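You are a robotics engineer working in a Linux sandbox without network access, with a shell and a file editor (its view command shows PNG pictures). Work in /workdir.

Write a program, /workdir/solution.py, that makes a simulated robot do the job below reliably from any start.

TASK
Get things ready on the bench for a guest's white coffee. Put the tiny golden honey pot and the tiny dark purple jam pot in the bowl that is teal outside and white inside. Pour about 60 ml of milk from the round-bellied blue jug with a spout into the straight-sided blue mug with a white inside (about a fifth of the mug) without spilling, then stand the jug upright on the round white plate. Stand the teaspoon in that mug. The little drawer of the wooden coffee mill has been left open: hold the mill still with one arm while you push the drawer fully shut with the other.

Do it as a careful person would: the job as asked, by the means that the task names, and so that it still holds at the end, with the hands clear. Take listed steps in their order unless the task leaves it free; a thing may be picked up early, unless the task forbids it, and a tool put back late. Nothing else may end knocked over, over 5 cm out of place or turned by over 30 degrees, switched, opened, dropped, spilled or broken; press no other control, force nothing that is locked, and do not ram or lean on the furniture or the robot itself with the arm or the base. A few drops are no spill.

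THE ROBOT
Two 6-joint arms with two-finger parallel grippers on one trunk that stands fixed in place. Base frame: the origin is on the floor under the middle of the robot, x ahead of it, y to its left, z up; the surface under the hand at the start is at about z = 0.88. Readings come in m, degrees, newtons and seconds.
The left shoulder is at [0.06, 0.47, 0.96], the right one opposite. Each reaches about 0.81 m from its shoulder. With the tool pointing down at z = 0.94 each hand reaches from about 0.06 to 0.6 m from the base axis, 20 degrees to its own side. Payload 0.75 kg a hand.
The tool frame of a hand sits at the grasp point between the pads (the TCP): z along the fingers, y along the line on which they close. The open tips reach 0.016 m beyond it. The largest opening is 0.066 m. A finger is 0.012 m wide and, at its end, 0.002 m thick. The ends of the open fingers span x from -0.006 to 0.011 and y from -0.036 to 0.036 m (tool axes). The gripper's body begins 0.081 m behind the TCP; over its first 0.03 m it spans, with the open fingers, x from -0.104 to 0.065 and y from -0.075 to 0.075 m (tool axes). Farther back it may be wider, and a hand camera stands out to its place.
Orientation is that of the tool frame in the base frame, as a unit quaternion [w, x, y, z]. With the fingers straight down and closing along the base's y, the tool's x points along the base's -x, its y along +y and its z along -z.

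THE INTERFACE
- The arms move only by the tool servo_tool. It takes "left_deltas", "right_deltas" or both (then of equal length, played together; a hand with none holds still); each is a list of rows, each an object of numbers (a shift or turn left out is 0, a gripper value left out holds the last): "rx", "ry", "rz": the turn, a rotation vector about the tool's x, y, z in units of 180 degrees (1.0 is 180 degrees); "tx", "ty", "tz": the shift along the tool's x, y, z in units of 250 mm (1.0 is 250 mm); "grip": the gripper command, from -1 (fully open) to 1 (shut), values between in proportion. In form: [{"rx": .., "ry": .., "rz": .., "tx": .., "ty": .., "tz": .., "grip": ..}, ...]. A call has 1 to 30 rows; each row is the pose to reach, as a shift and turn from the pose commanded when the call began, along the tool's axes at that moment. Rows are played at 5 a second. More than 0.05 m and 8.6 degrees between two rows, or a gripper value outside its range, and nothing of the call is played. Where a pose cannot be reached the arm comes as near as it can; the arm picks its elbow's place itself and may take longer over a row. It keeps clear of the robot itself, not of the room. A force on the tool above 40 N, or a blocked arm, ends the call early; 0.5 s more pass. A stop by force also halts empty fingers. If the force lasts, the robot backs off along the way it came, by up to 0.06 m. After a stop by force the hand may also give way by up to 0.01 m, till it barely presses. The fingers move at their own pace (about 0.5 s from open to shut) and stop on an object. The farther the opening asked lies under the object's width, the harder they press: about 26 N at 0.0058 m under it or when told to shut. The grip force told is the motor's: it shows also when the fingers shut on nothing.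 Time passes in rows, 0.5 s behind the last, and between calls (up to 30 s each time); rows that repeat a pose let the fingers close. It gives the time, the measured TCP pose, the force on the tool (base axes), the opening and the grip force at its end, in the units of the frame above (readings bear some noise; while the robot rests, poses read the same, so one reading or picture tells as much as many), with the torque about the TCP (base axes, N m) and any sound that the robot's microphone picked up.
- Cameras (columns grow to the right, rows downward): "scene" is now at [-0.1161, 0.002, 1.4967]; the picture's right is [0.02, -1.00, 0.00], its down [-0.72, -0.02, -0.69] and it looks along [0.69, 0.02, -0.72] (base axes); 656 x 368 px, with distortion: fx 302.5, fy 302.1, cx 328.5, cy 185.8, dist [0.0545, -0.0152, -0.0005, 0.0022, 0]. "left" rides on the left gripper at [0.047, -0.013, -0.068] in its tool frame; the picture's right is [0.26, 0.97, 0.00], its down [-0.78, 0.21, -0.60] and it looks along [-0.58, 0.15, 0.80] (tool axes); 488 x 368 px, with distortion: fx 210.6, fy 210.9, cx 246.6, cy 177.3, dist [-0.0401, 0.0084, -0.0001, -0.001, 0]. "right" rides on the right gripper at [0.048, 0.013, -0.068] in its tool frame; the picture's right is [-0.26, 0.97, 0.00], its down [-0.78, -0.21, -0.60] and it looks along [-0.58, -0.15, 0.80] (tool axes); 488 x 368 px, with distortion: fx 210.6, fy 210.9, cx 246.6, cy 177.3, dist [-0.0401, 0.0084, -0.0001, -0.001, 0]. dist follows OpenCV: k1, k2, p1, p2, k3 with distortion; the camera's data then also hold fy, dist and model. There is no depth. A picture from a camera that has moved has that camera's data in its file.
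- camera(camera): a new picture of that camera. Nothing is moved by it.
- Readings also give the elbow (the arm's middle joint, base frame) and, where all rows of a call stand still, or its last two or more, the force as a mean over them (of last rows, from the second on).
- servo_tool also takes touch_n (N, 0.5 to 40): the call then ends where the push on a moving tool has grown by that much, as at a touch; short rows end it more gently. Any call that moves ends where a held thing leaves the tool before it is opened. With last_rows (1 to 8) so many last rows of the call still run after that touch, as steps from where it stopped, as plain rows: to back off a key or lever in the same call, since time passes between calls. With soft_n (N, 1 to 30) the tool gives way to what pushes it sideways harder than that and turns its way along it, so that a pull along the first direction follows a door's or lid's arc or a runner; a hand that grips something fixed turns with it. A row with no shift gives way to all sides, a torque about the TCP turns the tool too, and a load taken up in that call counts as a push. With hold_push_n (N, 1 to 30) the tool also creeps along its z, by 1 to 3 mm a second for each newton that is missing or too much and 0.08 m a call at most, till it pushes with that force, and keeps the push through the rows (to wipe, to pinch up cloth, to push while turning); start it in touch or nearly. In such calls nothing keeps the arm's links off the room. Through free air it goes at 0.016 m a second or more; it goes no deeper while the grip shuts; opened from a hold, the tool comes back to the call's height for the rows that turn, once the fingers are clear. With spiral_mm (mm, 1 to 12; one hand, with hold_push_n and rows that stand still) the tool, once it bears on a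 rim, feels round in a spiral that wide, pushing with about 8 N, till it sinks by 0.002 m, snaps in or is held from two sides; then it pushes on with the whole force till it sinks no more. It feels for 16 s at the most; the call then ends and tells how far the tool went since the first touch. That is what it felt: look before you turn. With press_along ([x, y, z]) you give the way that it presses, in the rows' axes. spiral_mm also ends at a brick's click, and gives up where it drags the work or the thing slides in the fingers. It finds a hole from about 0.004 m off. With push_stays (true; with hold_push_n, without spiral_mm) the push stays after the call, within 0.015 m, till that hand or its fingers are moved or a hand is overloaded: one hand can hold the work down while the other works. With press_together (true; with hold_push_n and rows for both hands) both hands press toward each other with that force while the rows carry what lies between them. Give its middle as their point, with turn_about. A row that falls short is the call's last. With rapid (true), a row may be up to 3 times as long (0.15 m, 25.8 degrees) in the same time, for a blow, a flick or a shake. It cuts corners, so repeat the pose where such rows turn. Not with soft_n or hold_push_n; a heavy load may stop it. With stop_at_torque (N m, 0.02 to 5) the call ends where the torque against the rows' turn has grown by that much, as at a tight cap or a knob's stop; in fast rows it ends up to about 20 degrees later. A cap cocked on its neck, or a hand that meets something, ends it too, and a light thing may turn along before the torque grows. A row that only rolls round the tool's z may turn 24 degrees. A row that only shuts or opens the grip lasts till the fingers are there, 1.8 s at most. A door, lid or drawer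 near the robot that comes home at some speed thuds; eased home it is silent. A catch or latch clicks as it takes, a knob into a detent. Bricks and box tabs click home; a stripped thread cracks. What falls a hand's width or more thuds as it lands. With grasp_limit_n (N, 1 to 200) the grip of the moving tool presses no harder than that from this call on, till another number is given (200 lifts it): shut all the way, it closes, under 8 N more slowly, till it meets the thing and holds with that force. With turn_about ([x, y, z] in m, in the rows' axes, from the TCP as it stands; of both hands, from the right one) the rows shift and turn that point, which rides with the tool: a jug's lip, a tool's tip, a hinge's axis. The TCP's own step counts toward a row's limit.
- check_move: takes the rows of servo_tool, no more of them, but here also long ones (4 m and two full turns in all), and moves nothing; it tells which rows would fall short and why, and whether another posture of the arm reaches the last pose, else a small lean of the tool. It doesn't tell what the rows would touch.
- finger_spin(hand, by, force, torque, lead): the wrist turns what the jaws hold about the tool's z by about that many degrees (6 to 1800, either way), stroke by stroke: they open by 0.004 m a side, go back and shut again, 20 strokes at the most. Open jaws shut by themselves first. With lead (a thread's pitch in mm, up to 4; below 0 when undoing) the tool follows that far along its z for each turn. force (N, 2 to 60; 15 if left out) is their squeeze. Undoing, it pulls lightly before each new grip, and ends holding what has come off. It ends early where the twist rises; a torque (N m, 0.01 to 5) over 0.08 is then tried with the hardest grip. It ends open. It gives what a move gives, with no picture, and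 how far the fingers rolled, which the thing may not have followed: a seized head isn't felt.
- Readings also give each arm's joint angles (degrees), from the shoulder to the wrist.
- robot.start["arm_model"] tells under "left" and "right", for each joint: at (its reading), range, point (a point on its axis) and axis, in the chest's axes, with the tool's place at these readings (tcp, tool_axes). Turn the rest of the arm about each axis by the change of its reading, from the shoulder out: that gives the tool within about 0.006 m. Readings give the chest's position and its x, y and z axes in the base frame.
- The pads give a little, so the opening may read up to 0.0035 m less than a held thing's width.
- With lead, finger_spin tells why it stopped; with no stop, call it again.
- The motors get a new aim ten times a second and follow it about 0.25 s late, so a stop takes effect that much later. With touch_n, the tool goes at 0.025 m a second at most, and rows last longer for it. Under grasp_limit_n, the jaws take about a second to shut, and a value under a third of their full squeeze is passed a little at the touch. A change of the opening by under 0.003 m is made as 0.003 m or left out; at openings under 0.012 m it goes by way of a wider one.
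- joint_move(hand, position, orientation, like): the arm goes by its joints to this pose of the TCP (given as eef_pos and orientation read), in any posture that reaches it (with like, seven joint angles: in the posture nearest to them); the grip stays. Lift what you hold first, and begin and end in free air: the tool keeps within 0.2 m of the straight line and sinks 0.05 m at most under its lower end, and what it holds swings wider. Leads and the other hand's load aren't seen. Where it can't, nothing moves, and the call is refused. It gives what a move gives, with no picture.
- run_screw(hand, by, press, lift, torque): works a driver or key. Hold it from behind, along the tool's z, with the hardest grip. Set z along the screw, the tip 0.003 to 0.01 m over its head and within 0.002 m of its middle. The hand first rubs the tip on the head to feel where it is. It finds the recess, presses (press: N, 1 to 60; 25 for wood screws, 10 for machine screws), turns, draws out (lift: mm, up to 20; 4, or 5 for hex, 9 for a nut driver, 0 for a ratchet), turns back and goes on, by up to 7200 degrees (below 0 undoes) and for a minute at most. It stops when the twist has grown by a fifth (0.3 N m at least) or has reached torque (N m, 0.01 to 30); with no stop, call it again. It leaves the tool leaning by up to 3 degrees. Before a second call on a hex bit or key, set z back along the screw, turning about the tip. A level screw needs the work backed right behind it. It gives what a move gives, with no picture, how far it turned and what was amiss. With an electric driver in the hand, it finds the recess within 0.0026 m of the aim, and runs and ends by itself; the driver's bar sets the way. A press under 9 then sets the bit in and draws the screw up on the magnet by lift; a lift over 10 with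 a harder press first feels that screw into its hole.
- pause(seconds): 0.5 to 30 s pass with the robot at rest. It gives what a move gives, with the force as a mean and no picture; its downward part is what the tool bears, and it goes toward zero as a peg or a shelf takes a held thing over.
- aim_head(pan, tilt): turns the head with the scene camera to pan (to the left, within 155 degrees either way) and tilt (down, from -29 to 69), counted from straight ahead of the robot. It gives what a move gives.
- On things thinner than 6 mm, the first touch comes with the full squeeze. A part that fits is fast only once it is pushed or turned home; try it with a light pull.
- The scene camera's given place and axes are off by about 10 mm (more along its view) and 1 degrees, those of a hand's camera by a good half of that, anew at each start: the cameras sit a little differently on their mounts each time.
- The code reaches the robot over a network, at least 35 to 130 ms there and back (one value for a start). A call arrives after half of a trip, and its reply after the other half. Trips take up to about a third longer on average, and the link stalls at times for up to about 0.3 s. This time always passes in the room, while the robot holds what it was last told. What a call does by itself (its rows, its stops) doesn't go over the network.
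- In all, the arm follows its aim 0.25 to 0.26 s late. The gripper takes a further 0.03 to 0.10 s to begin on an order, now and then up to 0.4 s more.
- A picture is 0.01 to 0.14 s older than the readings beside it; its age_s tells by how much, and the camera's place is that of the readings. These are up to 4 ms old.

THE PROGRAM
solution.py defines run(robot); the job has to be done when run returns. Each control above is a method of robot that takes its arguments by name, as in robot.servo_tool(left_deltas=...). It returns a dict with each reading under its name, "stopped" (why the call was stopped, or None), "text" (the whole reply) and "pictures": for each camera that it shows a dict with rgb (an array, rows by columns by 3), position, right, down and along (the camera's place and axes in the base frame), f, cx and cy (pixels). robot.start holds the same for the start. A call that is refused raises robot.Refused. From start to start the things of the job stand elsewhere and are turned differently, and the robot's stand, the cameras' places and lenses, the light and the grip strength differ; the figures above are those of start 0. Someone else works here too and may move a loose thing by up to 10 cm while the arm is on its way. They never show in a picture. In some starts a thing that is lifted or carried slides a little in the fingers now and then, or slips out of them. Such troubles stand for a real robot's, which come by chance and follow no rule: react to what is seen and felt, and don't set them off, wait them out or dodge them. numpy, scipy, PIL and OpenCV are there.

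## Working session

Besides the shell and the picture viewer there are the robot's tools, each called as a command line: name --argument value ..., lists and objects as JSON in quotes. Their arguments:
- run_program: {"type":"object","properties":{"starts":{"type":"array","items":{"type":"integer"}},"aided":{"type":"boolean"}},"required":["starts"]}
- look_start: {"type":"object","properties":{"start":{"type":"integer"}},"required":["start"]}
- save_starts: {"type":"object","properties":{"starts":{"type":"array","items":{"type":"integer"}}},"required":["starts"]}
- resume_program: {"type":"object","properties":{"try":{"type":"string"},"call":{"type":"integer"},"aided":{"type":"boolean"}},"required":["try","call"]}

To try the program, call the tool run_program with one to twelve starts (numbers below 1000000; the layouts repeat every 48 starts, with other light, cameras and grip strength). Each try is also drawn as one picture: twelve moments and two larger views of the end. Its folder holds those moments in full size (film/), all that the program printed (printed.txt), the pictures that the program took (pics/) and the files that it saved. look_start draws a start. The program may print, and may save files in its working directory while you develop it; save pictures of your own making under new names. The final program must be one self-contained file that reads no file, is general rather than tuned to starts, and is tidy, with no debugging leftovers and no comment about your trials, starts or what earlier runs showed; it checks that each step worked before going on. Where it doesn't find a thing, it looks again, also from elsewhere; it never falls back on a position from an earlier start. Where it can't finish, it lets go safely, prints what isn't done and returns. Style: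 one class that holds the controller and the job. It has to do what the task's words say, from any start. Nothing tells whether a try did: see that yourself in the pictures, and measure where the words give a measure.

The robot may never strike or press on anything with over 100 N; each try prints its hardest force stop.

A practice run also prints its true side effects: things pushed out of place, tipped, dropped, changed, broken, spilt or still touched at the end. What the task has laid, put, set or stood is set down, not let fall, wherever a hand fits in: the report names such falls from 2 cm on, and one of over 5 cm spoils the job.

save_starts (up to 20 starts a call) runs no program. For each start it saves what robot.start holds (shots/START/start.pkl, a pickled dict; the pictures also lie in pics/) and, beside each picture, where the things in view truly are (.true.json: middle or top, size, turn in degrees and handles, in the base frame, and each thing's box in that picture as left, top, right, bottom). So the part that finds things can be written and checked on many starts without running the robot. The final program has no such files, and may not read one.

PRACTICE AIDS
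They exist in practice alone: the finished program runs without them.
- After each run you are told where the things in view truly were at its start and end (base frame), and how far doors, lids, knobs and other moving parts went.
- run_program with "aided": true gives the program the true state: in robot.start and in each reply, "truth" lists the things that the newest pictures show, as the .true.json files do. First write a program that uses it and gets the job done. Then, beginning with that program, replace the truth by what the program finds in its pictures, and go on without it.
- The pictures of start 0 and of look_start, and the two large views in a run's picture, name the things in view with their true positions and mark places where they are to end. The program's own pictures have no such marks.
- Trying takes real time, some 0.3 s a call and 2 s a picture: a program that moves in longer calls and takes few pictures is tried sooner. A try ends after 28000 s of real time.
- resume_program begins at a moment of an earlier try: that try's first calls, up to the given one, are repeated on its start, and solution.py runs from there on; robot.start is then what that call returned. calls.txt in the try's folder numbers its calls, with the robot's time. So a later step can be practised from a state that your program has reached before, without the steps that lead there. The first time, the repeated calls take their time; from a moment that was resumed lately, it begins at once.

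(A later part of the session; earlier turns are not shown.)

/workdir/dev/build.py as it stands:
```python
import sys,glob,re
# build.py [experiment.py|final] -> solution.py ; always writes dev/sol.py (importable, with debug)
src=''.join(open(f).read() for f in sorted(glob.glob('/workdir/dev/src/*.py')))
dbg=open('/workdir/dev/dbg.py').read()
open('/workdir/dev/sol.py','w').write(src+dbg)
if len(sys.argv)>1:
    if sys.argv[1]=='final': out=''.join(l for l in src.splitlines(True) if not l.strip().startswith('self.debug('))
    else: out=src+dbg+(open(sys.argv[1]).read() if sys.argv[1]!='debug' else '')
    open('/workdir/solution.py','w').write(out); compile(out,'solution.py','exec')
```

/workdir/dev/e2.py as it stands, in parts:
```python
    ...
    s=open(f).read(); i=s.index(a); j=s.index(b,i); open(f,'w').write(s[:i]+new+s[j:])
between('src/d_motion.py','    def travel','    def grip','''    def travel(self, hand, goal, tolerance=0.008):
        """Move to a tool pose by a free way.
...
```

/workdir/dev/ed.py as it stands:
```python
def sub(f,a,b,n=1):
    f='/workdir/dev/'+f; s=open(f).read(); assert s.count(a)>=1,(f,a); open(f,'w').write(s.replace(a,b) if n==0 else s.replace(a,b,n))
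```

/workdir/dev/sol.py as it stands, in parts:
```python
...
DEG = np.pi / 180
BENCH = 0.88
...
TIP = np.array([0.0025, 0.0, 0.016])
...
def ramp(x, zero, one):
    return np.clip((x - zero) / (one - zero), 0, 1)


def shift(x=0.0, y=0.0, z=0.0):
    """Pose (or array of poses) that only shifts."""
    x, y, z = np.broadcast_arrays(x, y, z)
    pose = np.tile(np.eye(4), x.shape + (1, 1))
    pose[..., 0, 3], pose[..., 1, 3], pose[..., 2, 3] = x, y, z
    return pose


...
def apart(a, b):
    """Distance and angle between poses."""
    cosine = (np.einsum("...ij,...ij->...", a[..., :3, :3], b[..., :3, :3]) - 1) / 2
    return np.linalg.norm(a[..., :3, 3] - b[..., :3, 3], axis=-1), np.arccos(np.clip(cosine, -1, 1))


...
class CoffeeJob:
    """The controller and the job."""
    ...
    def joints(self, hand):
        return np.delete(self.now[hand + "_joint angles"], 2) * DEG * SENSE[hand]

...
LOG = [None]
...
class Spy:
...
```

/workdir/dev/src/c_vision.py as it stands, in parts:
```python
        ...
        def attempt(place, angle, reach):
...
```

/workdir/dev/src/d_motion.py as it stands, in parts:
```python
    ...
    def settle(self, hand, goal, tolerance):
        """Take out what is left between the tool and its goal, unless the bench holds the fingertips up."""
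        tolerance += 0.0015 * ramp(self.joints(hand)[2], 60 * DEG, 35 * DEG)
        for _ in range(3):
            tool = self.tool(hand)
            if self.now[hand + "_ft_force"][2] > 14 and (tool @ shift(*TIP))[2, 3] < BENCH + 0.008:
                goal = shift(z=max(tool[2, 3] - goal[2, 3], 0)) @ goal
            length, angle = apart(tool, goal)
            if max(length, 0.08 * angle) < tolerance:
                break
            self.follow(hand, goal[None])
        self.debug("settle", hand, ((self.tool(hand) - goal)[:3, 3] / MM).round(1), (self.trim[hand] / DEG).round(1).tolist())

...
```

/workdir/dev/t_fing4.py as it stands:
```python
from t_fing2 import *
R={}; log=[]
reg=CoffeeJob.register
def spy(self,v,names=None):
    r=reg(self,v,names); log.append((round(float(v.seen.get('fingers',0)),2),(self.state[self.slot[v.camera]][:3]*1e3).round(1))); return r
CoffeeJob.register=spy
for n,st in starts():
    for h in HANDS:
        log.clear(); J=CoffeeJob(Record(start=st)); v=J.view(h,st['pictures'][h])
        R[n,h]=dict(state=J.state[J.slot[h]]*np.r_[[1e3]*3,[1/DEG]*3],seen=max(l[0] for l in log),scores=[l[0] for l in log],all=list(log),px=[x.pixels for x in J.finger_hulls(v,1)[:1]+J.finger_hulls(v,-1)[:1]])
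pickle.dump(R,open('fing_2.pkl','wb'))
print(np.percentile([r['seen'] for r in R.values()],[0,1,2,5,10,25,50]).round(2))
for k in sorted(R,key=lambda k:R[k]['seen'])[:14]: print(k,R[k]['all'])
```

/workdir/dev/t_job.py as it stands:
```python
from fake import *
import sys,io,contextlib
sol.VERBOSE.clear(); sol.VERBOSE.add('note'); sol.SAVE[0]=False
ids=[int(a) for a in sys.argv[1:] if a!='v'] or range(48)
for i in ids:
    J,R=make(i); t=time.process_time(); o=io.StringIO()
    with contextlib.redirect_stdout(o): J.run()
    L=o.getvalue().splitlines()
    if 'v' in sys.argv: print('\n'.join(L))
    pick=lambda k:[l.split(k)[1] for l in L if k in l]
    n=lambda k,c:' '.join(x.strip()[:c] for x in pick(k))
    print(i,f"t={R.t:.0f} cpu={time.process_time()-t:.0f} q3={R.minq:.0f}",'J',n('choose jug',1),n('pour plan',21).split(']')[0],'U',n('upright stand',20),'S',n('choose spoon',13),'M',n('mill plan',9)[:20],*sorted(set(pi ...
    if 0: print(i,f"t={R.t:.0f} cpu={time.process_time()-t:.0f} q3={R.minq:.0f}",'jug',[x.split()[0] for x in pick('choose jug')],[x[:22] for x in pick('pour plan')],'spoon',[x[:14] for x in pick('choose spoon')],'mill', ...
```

```bash
cd /workdir/dev; cat > e_tmp.py <<'E'
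from ed import sub
sub('src/d_motion.py','''        """Take out what is left between the tool and its goal, unless the bench holds the fingertips up."""
        tolerance += 0.0015 * ramp(self.joints(hand)[2], 60 * DEG, 35 * DEG)
        for _ in range(3):
            tool = self.tool(hand)
            if self.now[hand + "_ft_force"][2] > 14 and (tool @ shift(*TIP))[2, 3] < BENCH + 0.008:
                goal = shift(z=max(tool[2, 3] - goal[2, 3], 0)) @ goal
            length, angle = apart(tool, goal)
            if max(length, 0.08 * angle) < tolerance:
                break
''','''        """Take out what is left between the tool and its goal; where the bench holds the fingertips up, ease off."""
        tolerance += 0.0015 * ramp(self.joints(hand)[2], 60 * DEG, 35 * DEG)
        for _ in range(3):
            tool = self.tool(hand)
            push = self.now[hand + "_ft_force"][2] * ((tool @ shift(*TIP))[2, 3] < BENCH + 0.025)
            if push > 14:
                goal = shift(z=max(tool[2, 3] - goal[2, 3], 0)) @ goal
            length, angle = apart(tool, goal)
            if push > 19:
                self.trim[hand][:] = 0
            elif max(length, 0.08 * angle) < tolerance:
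                break
''')
E
PYTHONPATH=. python3 e_tmp.py
cat > x_low.py <<'E'

_maps = CoffeeJob.colour_maps
def _one(self, camera, rgb):
    m = _maps(self, camera, rgb); m["darks"] = m["darks"][:1]; return m
CoffeeJob.colour_maps = _one
def run(robot):
    LOG[0] = open("log.txt", "w")
    J = CoffeeJob(Spy(robot)); J.attempt(J.begin, 2)
    print(J.attempt(J.put_spoon, 3)); J.attempt(J.finish, 2)
E
python3 build.py x_low.py
```

```text
(no output)
```

run_program --starts '[278]'

```text
start 278: the program ran to its end; ended at 60 s after 39 calls; force stops 0; side effects: none; picture: runs/056_start278/film.png
truly, at the start (base frame, m): small honey pot middle [0.372, 0.237, 0.9], turned 100.0 degrees; bowl top [0.459, 0.448, 0.887], turned -128.0 degrees; small jam pot middle [0.491, 0.173, 0.9], turned 163.0 degrees; milk jug middle [0.372, 0.065, 0.93], turned -18.0 degrees; blue mug middle [0.461, -0.13, 0.924], turned 180.0 degrees; plate top [0.424, -0.353, 0.885], turned 175.0 degrees; coffee mill middle [0.55, 0.06, 0.978], turned -90.0 degrees; coffee mill drawer middle [0.479, 0.06, 0.921], slid to 0.06 (shut 0.0, open 0.075); teaspoon middle [0.37, -0.15, 0.887], turned -90.0 degrees; mug top [0.48, -0.13, 0.886], turned 180.0 degrees; coffee mill crank middle [0.55, 0.0, 1.101], turned to 0.0 degrees (shut 0.0, open 360.0); plate middle [0.424, -0.353, 0.891], turned 175.0 degrees; teal breakfast bowl middle [0.459, 0.448, 0.911], turned -128.0 degrees; orange half middle [0.631, 0.238, 0.912], turned 8.0 degrees; orange half middle [0.629, 0.321, 0.912], turned -67.0 degrees
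truly, at the end (base frame, m): small honey pot middle [0.372, 0.237, 0.9], turned 100.0 degrees; bowl top [0.459, 0.448, 0.887], turned -128.0 degrees; small jam pot middle [0.491, 0.173, 0.9], turned 163.0 degrees; milk jug middle [0.372, 0.065, 0.93], turned -18.0 degrees; blue mug middle [0.461, -0.13, 0.924], turned 180.0 degrees; plate top [0.424, -0.353, 0.885], turned 175.0 degrees; coffee mill middle [0.55, 0.06, 0.978], turned -90.0 degrees; coffee mill drawer middle [0.479, 0.06, 0.921], slid to 0.06 (shut 0.0, open 0.075); teaspoon middle [0.484, -0.144, 0.945], turned 120.0 degrees; mug top [0.48, -0.13, 0.886], turned 180.0 degrees; plate middle [0.424, -0.353, 0.891], turned 175.0 degrees; teal breakfast bowl middle [0.459, 0.448, 0.911], turned -128.0 degrees; orange half middle [0.629, 0.321, 0.912], turned -67.0 degrees; orange half middle [0.63, 0.403, 0.912], turned 58.0 degrees; lettuce leaf middle [0.629, -0.313, 0.893], turned -90.0 degrees
truly, parts that move: coffee mill drawer slides from 0 (shut) to 75 (open) mm: 60 at the start, 60 to 60 on the way, 60 at the end; coffee mill crank turns from 0 (shut) to 360 (open) degrees: 0 at the start, 0 to 0 on the way, 0 at the end
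True
```

```bash
cd /workdir; sed -n 1,80p runs/056_start278/log.txt | cut -c1-220
```

```text
  [1] t=0.0 cpu=0 left fingers:0.97 
  [2] t=0.0 cpu=0 right fingers:0.91 
      #1 joint l n=0 t=2.1 p=[0.2729, 0.3594, 1.1665] w=0.066 g=0.0 F=[7.7, -3.1, 10.5] q=[17, -27, 97, 12, 98, -41] 
      #2 joint r n=0 t=4.2 p=[0.2736, -0.3593, 1.1648] w=0.066 g=0.0 F=[8.7, 3.8, 8.2] q=[17, -27, 97, 13, 98, -42] 
      #3 aim_h r n=0 t=5.4 p=[0.2735, -0.3593, 1.1641] w=0.066 g=0.0 F=[7.2, 3.8, 5.9] q=[17, -27, 98, 13, 98, -42] 
  [3] t=5.4 cpu=1 scene  
  [4] t=5.4 cpu=2 scene bowl:0.77 jug:0.99 mill:0.90 mug:0.86 plate:1.00 
  [5] t=5.4 cpu=2 left bowl:0.52 drawer:0.87 jug:0.76 mill:0.73 mug:0.76 plate:1.00 
  [6] t=5.4 cpu=2 right bowl:0.70 drawer:0.92 jug:0.93 mill:0.84 mug:0.91 plate:1.00 
  [7] t=5.4 cpu=5 scene honey:1.00 jam:1.00 spoon:0.74 
  [8] t=5.4 cpu=5 left bowl:0.52 drawer:0.87 honey:0.97 jam:0.96 jug:0.77 mill:0.78 mug:0.76 plate:1.00 
  [9] t=5.4 cpu=5 right bowl:0.75 drawer:0.92 jug:0.94 mill:0.82 mug:0.92 plate:1.00 spoon:0.89 
  [10] t=5.4 cpu=6 scene mill:0.88 
  [11] t=5.4 cpu=6 left drawer:0.86 mill:0.78 
  [12] t=5.4 cpu=6 right drawer:0.86 mill:0.82 
  places plate=[ 418. -349.]/0 bowl=[464. 452.]/-0 mug=[ 477. -127.]/180 jug=[355.  75.]/-18 mill=[550.  62.]/-91 drawer=[495.  63.]/-91 honey=[373. 242.]/-0 jam=[492. 176.]/0 spoon=[ 366. -192.]/-90
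 t=5.4 choose spoon right 0.0349 [ 0.26  0.   -0.97] [-0.97  0.   -0.26]
      #7 servo r n=22 t=17.0 p=[0.3719, -0.0827, 0.9517] w=0.026 g=0.1 F=[-14.6, -19.1, -3.6] q=[55, 38, 54, -10, 98, 145] 
    settle right [ 0.2 -1.  -0.1] [[0.0, -0.3, 0.0, 0.1, -0.3, -0.2], [-0.1, 0.0, 0.5, 0.0, 0.0, 0.0]]
  [13] t=17.0 cpu=7 right plate:0.61 spoon:0.76 
      #9 servo r n=1 t=18.0 p=[0.36, -0.0798, 0.9516] w=0.026 g=0.0 F=[14.2, 21.7, 2.9] q=[57, 36, 58, -11, 96, 148] 
    settle right [-0.5 -0.3 -0.5] [[-0.0, -0.3, 0.5, 0.1, -0.3, -0.0], [-0.1, -0.3, 0.5, 0.1, -0.4, 0.0]]
      #10 servo r n=3 t=19.2 p=[0.36, -0.0895, 0.9181] w=0.026 g=0.1 F=[12.9, 18.7, -0.3] q=[56, 36, 65, -11, 89, 148] 
      #11 servo r n=1 t=20.0 p=[0.3607, -0.0895, 0.9179] w=0.026 g=0.1 F=[7.3, 13.4, -1.1] q=[56, 36, 65, -11, 89, 148] 
    settle right [0.1 0.5 1.3] [[-0.0, -0.3, 0.1, 0.1, -0.3, 0.0], [-0.1, -0.4, 0.5, 0.1, 0.1, 0.0]]
  [14] t=20.0 cpu=7 right spoon:0.68 GONE mug
      #13 servo r n=3 t=21.4 p=[0.3628, -0.0952, 0.8965] w=0.0264 g=1.8 F=[2.5, 7.6, 19.9] q=[56, 36, 70, -12, 84, 148] 
      #14 servo r n=1 t=22.2 p=[0.3625, -0.0955, 0.8965] w=0.026 g=0.2 F=[-10.4, -14.1, 0.1] q=[56, 36, 69, -11, 85, 148] 
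      #15 servo r n=1 t=23.0 p=[0.3625, -0.0955, 0.8964] w=0.026 g=0.1 F=[3.6, 9.6, 8.5] q=[56, 36, 69, -11, 85, 148] 
      #16 servo r n=1 t=23.8 p=[0.3628, -0.1004, 0.8967] w=0.026 g=0.1 F=[11.1, 20.6, 0.2] q=[56, 35, 70, -12, 85, 149] 
    settle right [-0.3 -2.   1.1] [[0.0, 0.3, -0.1, 0.3, -0.0, 0.3], [0.1, -0.3, -0.4, 0.2, 0.0, 0.0]]
  [15] t=23.8 cpu=7 right spoon:0.63 
      #18 servo r n=1 t=24.7 p=[0.3636, -0.1016, 0.8964] w=0.0267 g=2.2 F=[-0.6, 2.0, 18.6] q=[55, 35, 71, -12, 84, 148] 
      #19 servo r n=1 t=25.5 p=[0.3633, -0.1014, 0.8963] w=0.0264 g=0.2 F=[-9.4, -18.7, 8.3] q=[55, 35, 70, -11, 85, 148] 
      #20 servo r n=1 t=26.3 p=[0.3634, -0.1013, 0.8963] w=0.0264 g=1.0 F=[-11.6, -21.2, 9.6] q=[55, 36, 70, -11, 85, 148] 
    settle right [ 0.  -2.2  0.2] [[-0.2, -0.9, 0.0, -0.4, 0.6, -0.5], [0.0, -0.3, -0.0, 0.2, 0.6, 0.0]]
      #21 servo r n=1 t=27.3 p=[0.3595, -0.0983, 0.896] w=0.0071 g=32.8 F=[-9.9, -14.3, 10.8] q=[56, 36, 69, -11, 86, 149] 
 t=27.3 gripped spoon 0.0071 32.8
      #22 servo r n=3 t=28.5 p=[0.3572, -0.0929, 0.9216] w=0.0071 g=32.5 F=[1.5, 1.4, -8.9] q=[56, 35, 66, -11, 90, 148] 
  [16] t=28.5 cpu=7 right  GONE spoon mug
      #24 servo r n=30 t=35.4 p=[0.3364, -0.1838, 0.9877] w=0.0071 g=32.7 F=[-5.8, -8.2, -2.1] q=[49, -10, 123, -12, 33, 71] 
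      #25 servo r n=30 t=42.0 p=[0.3292, -0.1022, 1.086] w=0.0071 g=33.3 F=[-1.4, -11.2, -0.2] q=[72, -6, 121, -95, 45, -18] 
      #26 servo r n=8 t=44.1 p=[0.4447, -0.1261, 1.0802] w=0.0071 g=33.2 F=[-5.9, -11.0, -1.3] q=[58, 6, 107, -91, 46, -56] 
      #27 servo r n=1 t=44.9 p=[0.4456, -0.1265, 1.0924] w=0.0071 g=33.3 F=[2.1, 0.9, -8.3] q=[58, 6, 106, -90, 46, -56] 
    settle right [ 0.7 -0.5  2.1] [[0.3, -0.4, 0.0, 0.5, -0.2, -0.5], [-0.1, 0.1, 0.1, 0.2, 0.6, -0.2]]
  [17] t=44.9 cpu=8 right  GONE bowl
    settle right [ 0.7 -0.5  2.1] [[0.3, -0.4, 0.0, 0.5, -0.2, -0.5], [-0.1, 0.1, 0.1, 0.2, 0.6, -0.2]]
      #29 servo r n=8 t=47.3 p=[0.4435, -0.1279, 0.9951] w=0.0071 g=33.1 F=[1.4, 1.3, 6.2] q=[58, 14, 114, -104, 48, -34] 
    settle right [ 0.2 -0.2 -2.6] [[0.3, -0.1, 0.0, 0.5, -0.0, -0.0], [-0.1, 0.1, 0.1, 0.2, 0.6, -0.2]]
  [18] t=47.3 cpu=8 right  GONE mill
      #31 servo r n=1 t=48.3 p=[0.4426, -0.1269, 0.995] w=0.0071 g=32.9 F=[6.3, 14.1, -6.1] q=[58, 14, 115, -105, 47, -35] 
      #32 servo r n=1 t=49.1 p=[0.443, -0.1277, 1.001] w=0.0071 g=32.9 F=[1.8, 0.8, -8.6] q=[58, 13, 114, -105, 48, -35] 
      #33 servo r n=1 t=49.9 p=[0.4438, -0.1279, 1.0] w=0.0071 g=32.8 F=[-5.7, -10.6, 1.5] q=[58, 14, 114, -104, 48, -35] 
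    settle right [ 0.7 -0.8  1.8] [[0.3, -0.2, 0.2, 0.4, 0.0, -0.0], [-0.2, -0.1, 0.1, -0.0, 0.4, -0.2]]
      #34 servo r n=3 t=51.1 p=[0.4443, -0.1276, 0.9904] w=0.0071 g=33.0 F=[-0.4, -0.5, 10.6] q=[58, 15, 115, -106, 48, -32] 
 t=51.1 set down spoon [-12.8   5.6  35.8] [ 1.   -0.   -0.01]
      #35 servo r n=1 t=52.1 p=[0.444, -0.1285, 0.9848] w=0.0301 g=0.0 F=[0.9, 0.3, 4.9] q=[58, 15, 115, -106, 48, -32] 
      #36 servo r n=7 t=54.1 p=[0.3789, -0.1353, 1.0031] w=0.0301 g=0.1 F=[7.2, 11.8, -7.0] q=[67, 8, 122, -99, 55, -34] 
  [19] t=54.1 cpu=8 right mill:0.71 mug:0.82 plate:1.00 
  CHECK [19] spoon 0.286
      #38 servo r n=19 t=58.7 p=[0.2746, -0.3545, 1.1698] w=0.0301 g=0.0 F=[3.6, 2.7, -7.7] q=[20, -29, 98, 10, 95, -38] 
    settle right [1.7 0.1 0.5] [[0.3, -0.2, 0.2, 0.0, -0.2, -0.1], [0.0, 0.1, -0.2, -0.0, 0.4, -0.2]]
      #39 servo r n=1 t=59.6 p=[0.2741, -0.3548, 1.1711] w=0.066 g=0.0 F=[3.5, -0.1, -6.8] q=[20, -29, 98, 10, 96, -37] 
```

```bash
cd /workdir/dev; export OMP_NUM_THREADS=1; python3 build.py; timeout 500 python3 t_fing4.py | head -8; timeout 200 python3 t_job.py 3 2>&1 | tail -5; python3 build.py final; awk 'length>120' ../solution.py | head; wc -l ../solution.py; cp ../solution.py final_057.py
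```

```text
[0.3  0.86 0.91 0.94 0.95 0.97 0.99]
('221', 'right') [(0.3, array([-1.1, 11. , -0.2]))]
('5031', 'right') [(0.53, array([-0.2, -3.1, 17.8]))]
('5047', 'right') [(0.65, array([-0.4,  1.1, 14.6]))]
('5047', 'left') [(0.84, array([5.2, 4.2, 6.3])), (0.82, array([5.2, 4.2, 6.3])), (0.77, array([5.2, 4.2, 6.3]))]
('5035', 'right') [(0.86, array([2.4, 2.3, 0.9])), (0.73, array([2.4, 2.4, 0.6]))]
('5069', 'right') [(0.86, array([ 1.6, -0.3,  8.5])), (0.84, array([ 1.6, -0.3,  8.4])), (0.75, array([ 1.6, -0.3,  8.4]))]
('34', 'right') [(0.89, array([-3.7,  0.7, -5.9])), (0.76, array([-3.8,  1.4, -7. ])), (0.71, array([-3.8,  1.3, -6.9]))]
3 t=248 cpu=4 q3=32 J r 0.0097 [340.   0. U -0.0011 0.094 28 S left 0.0396 [ M 0.0239 le 
1889 ../solution.py
```

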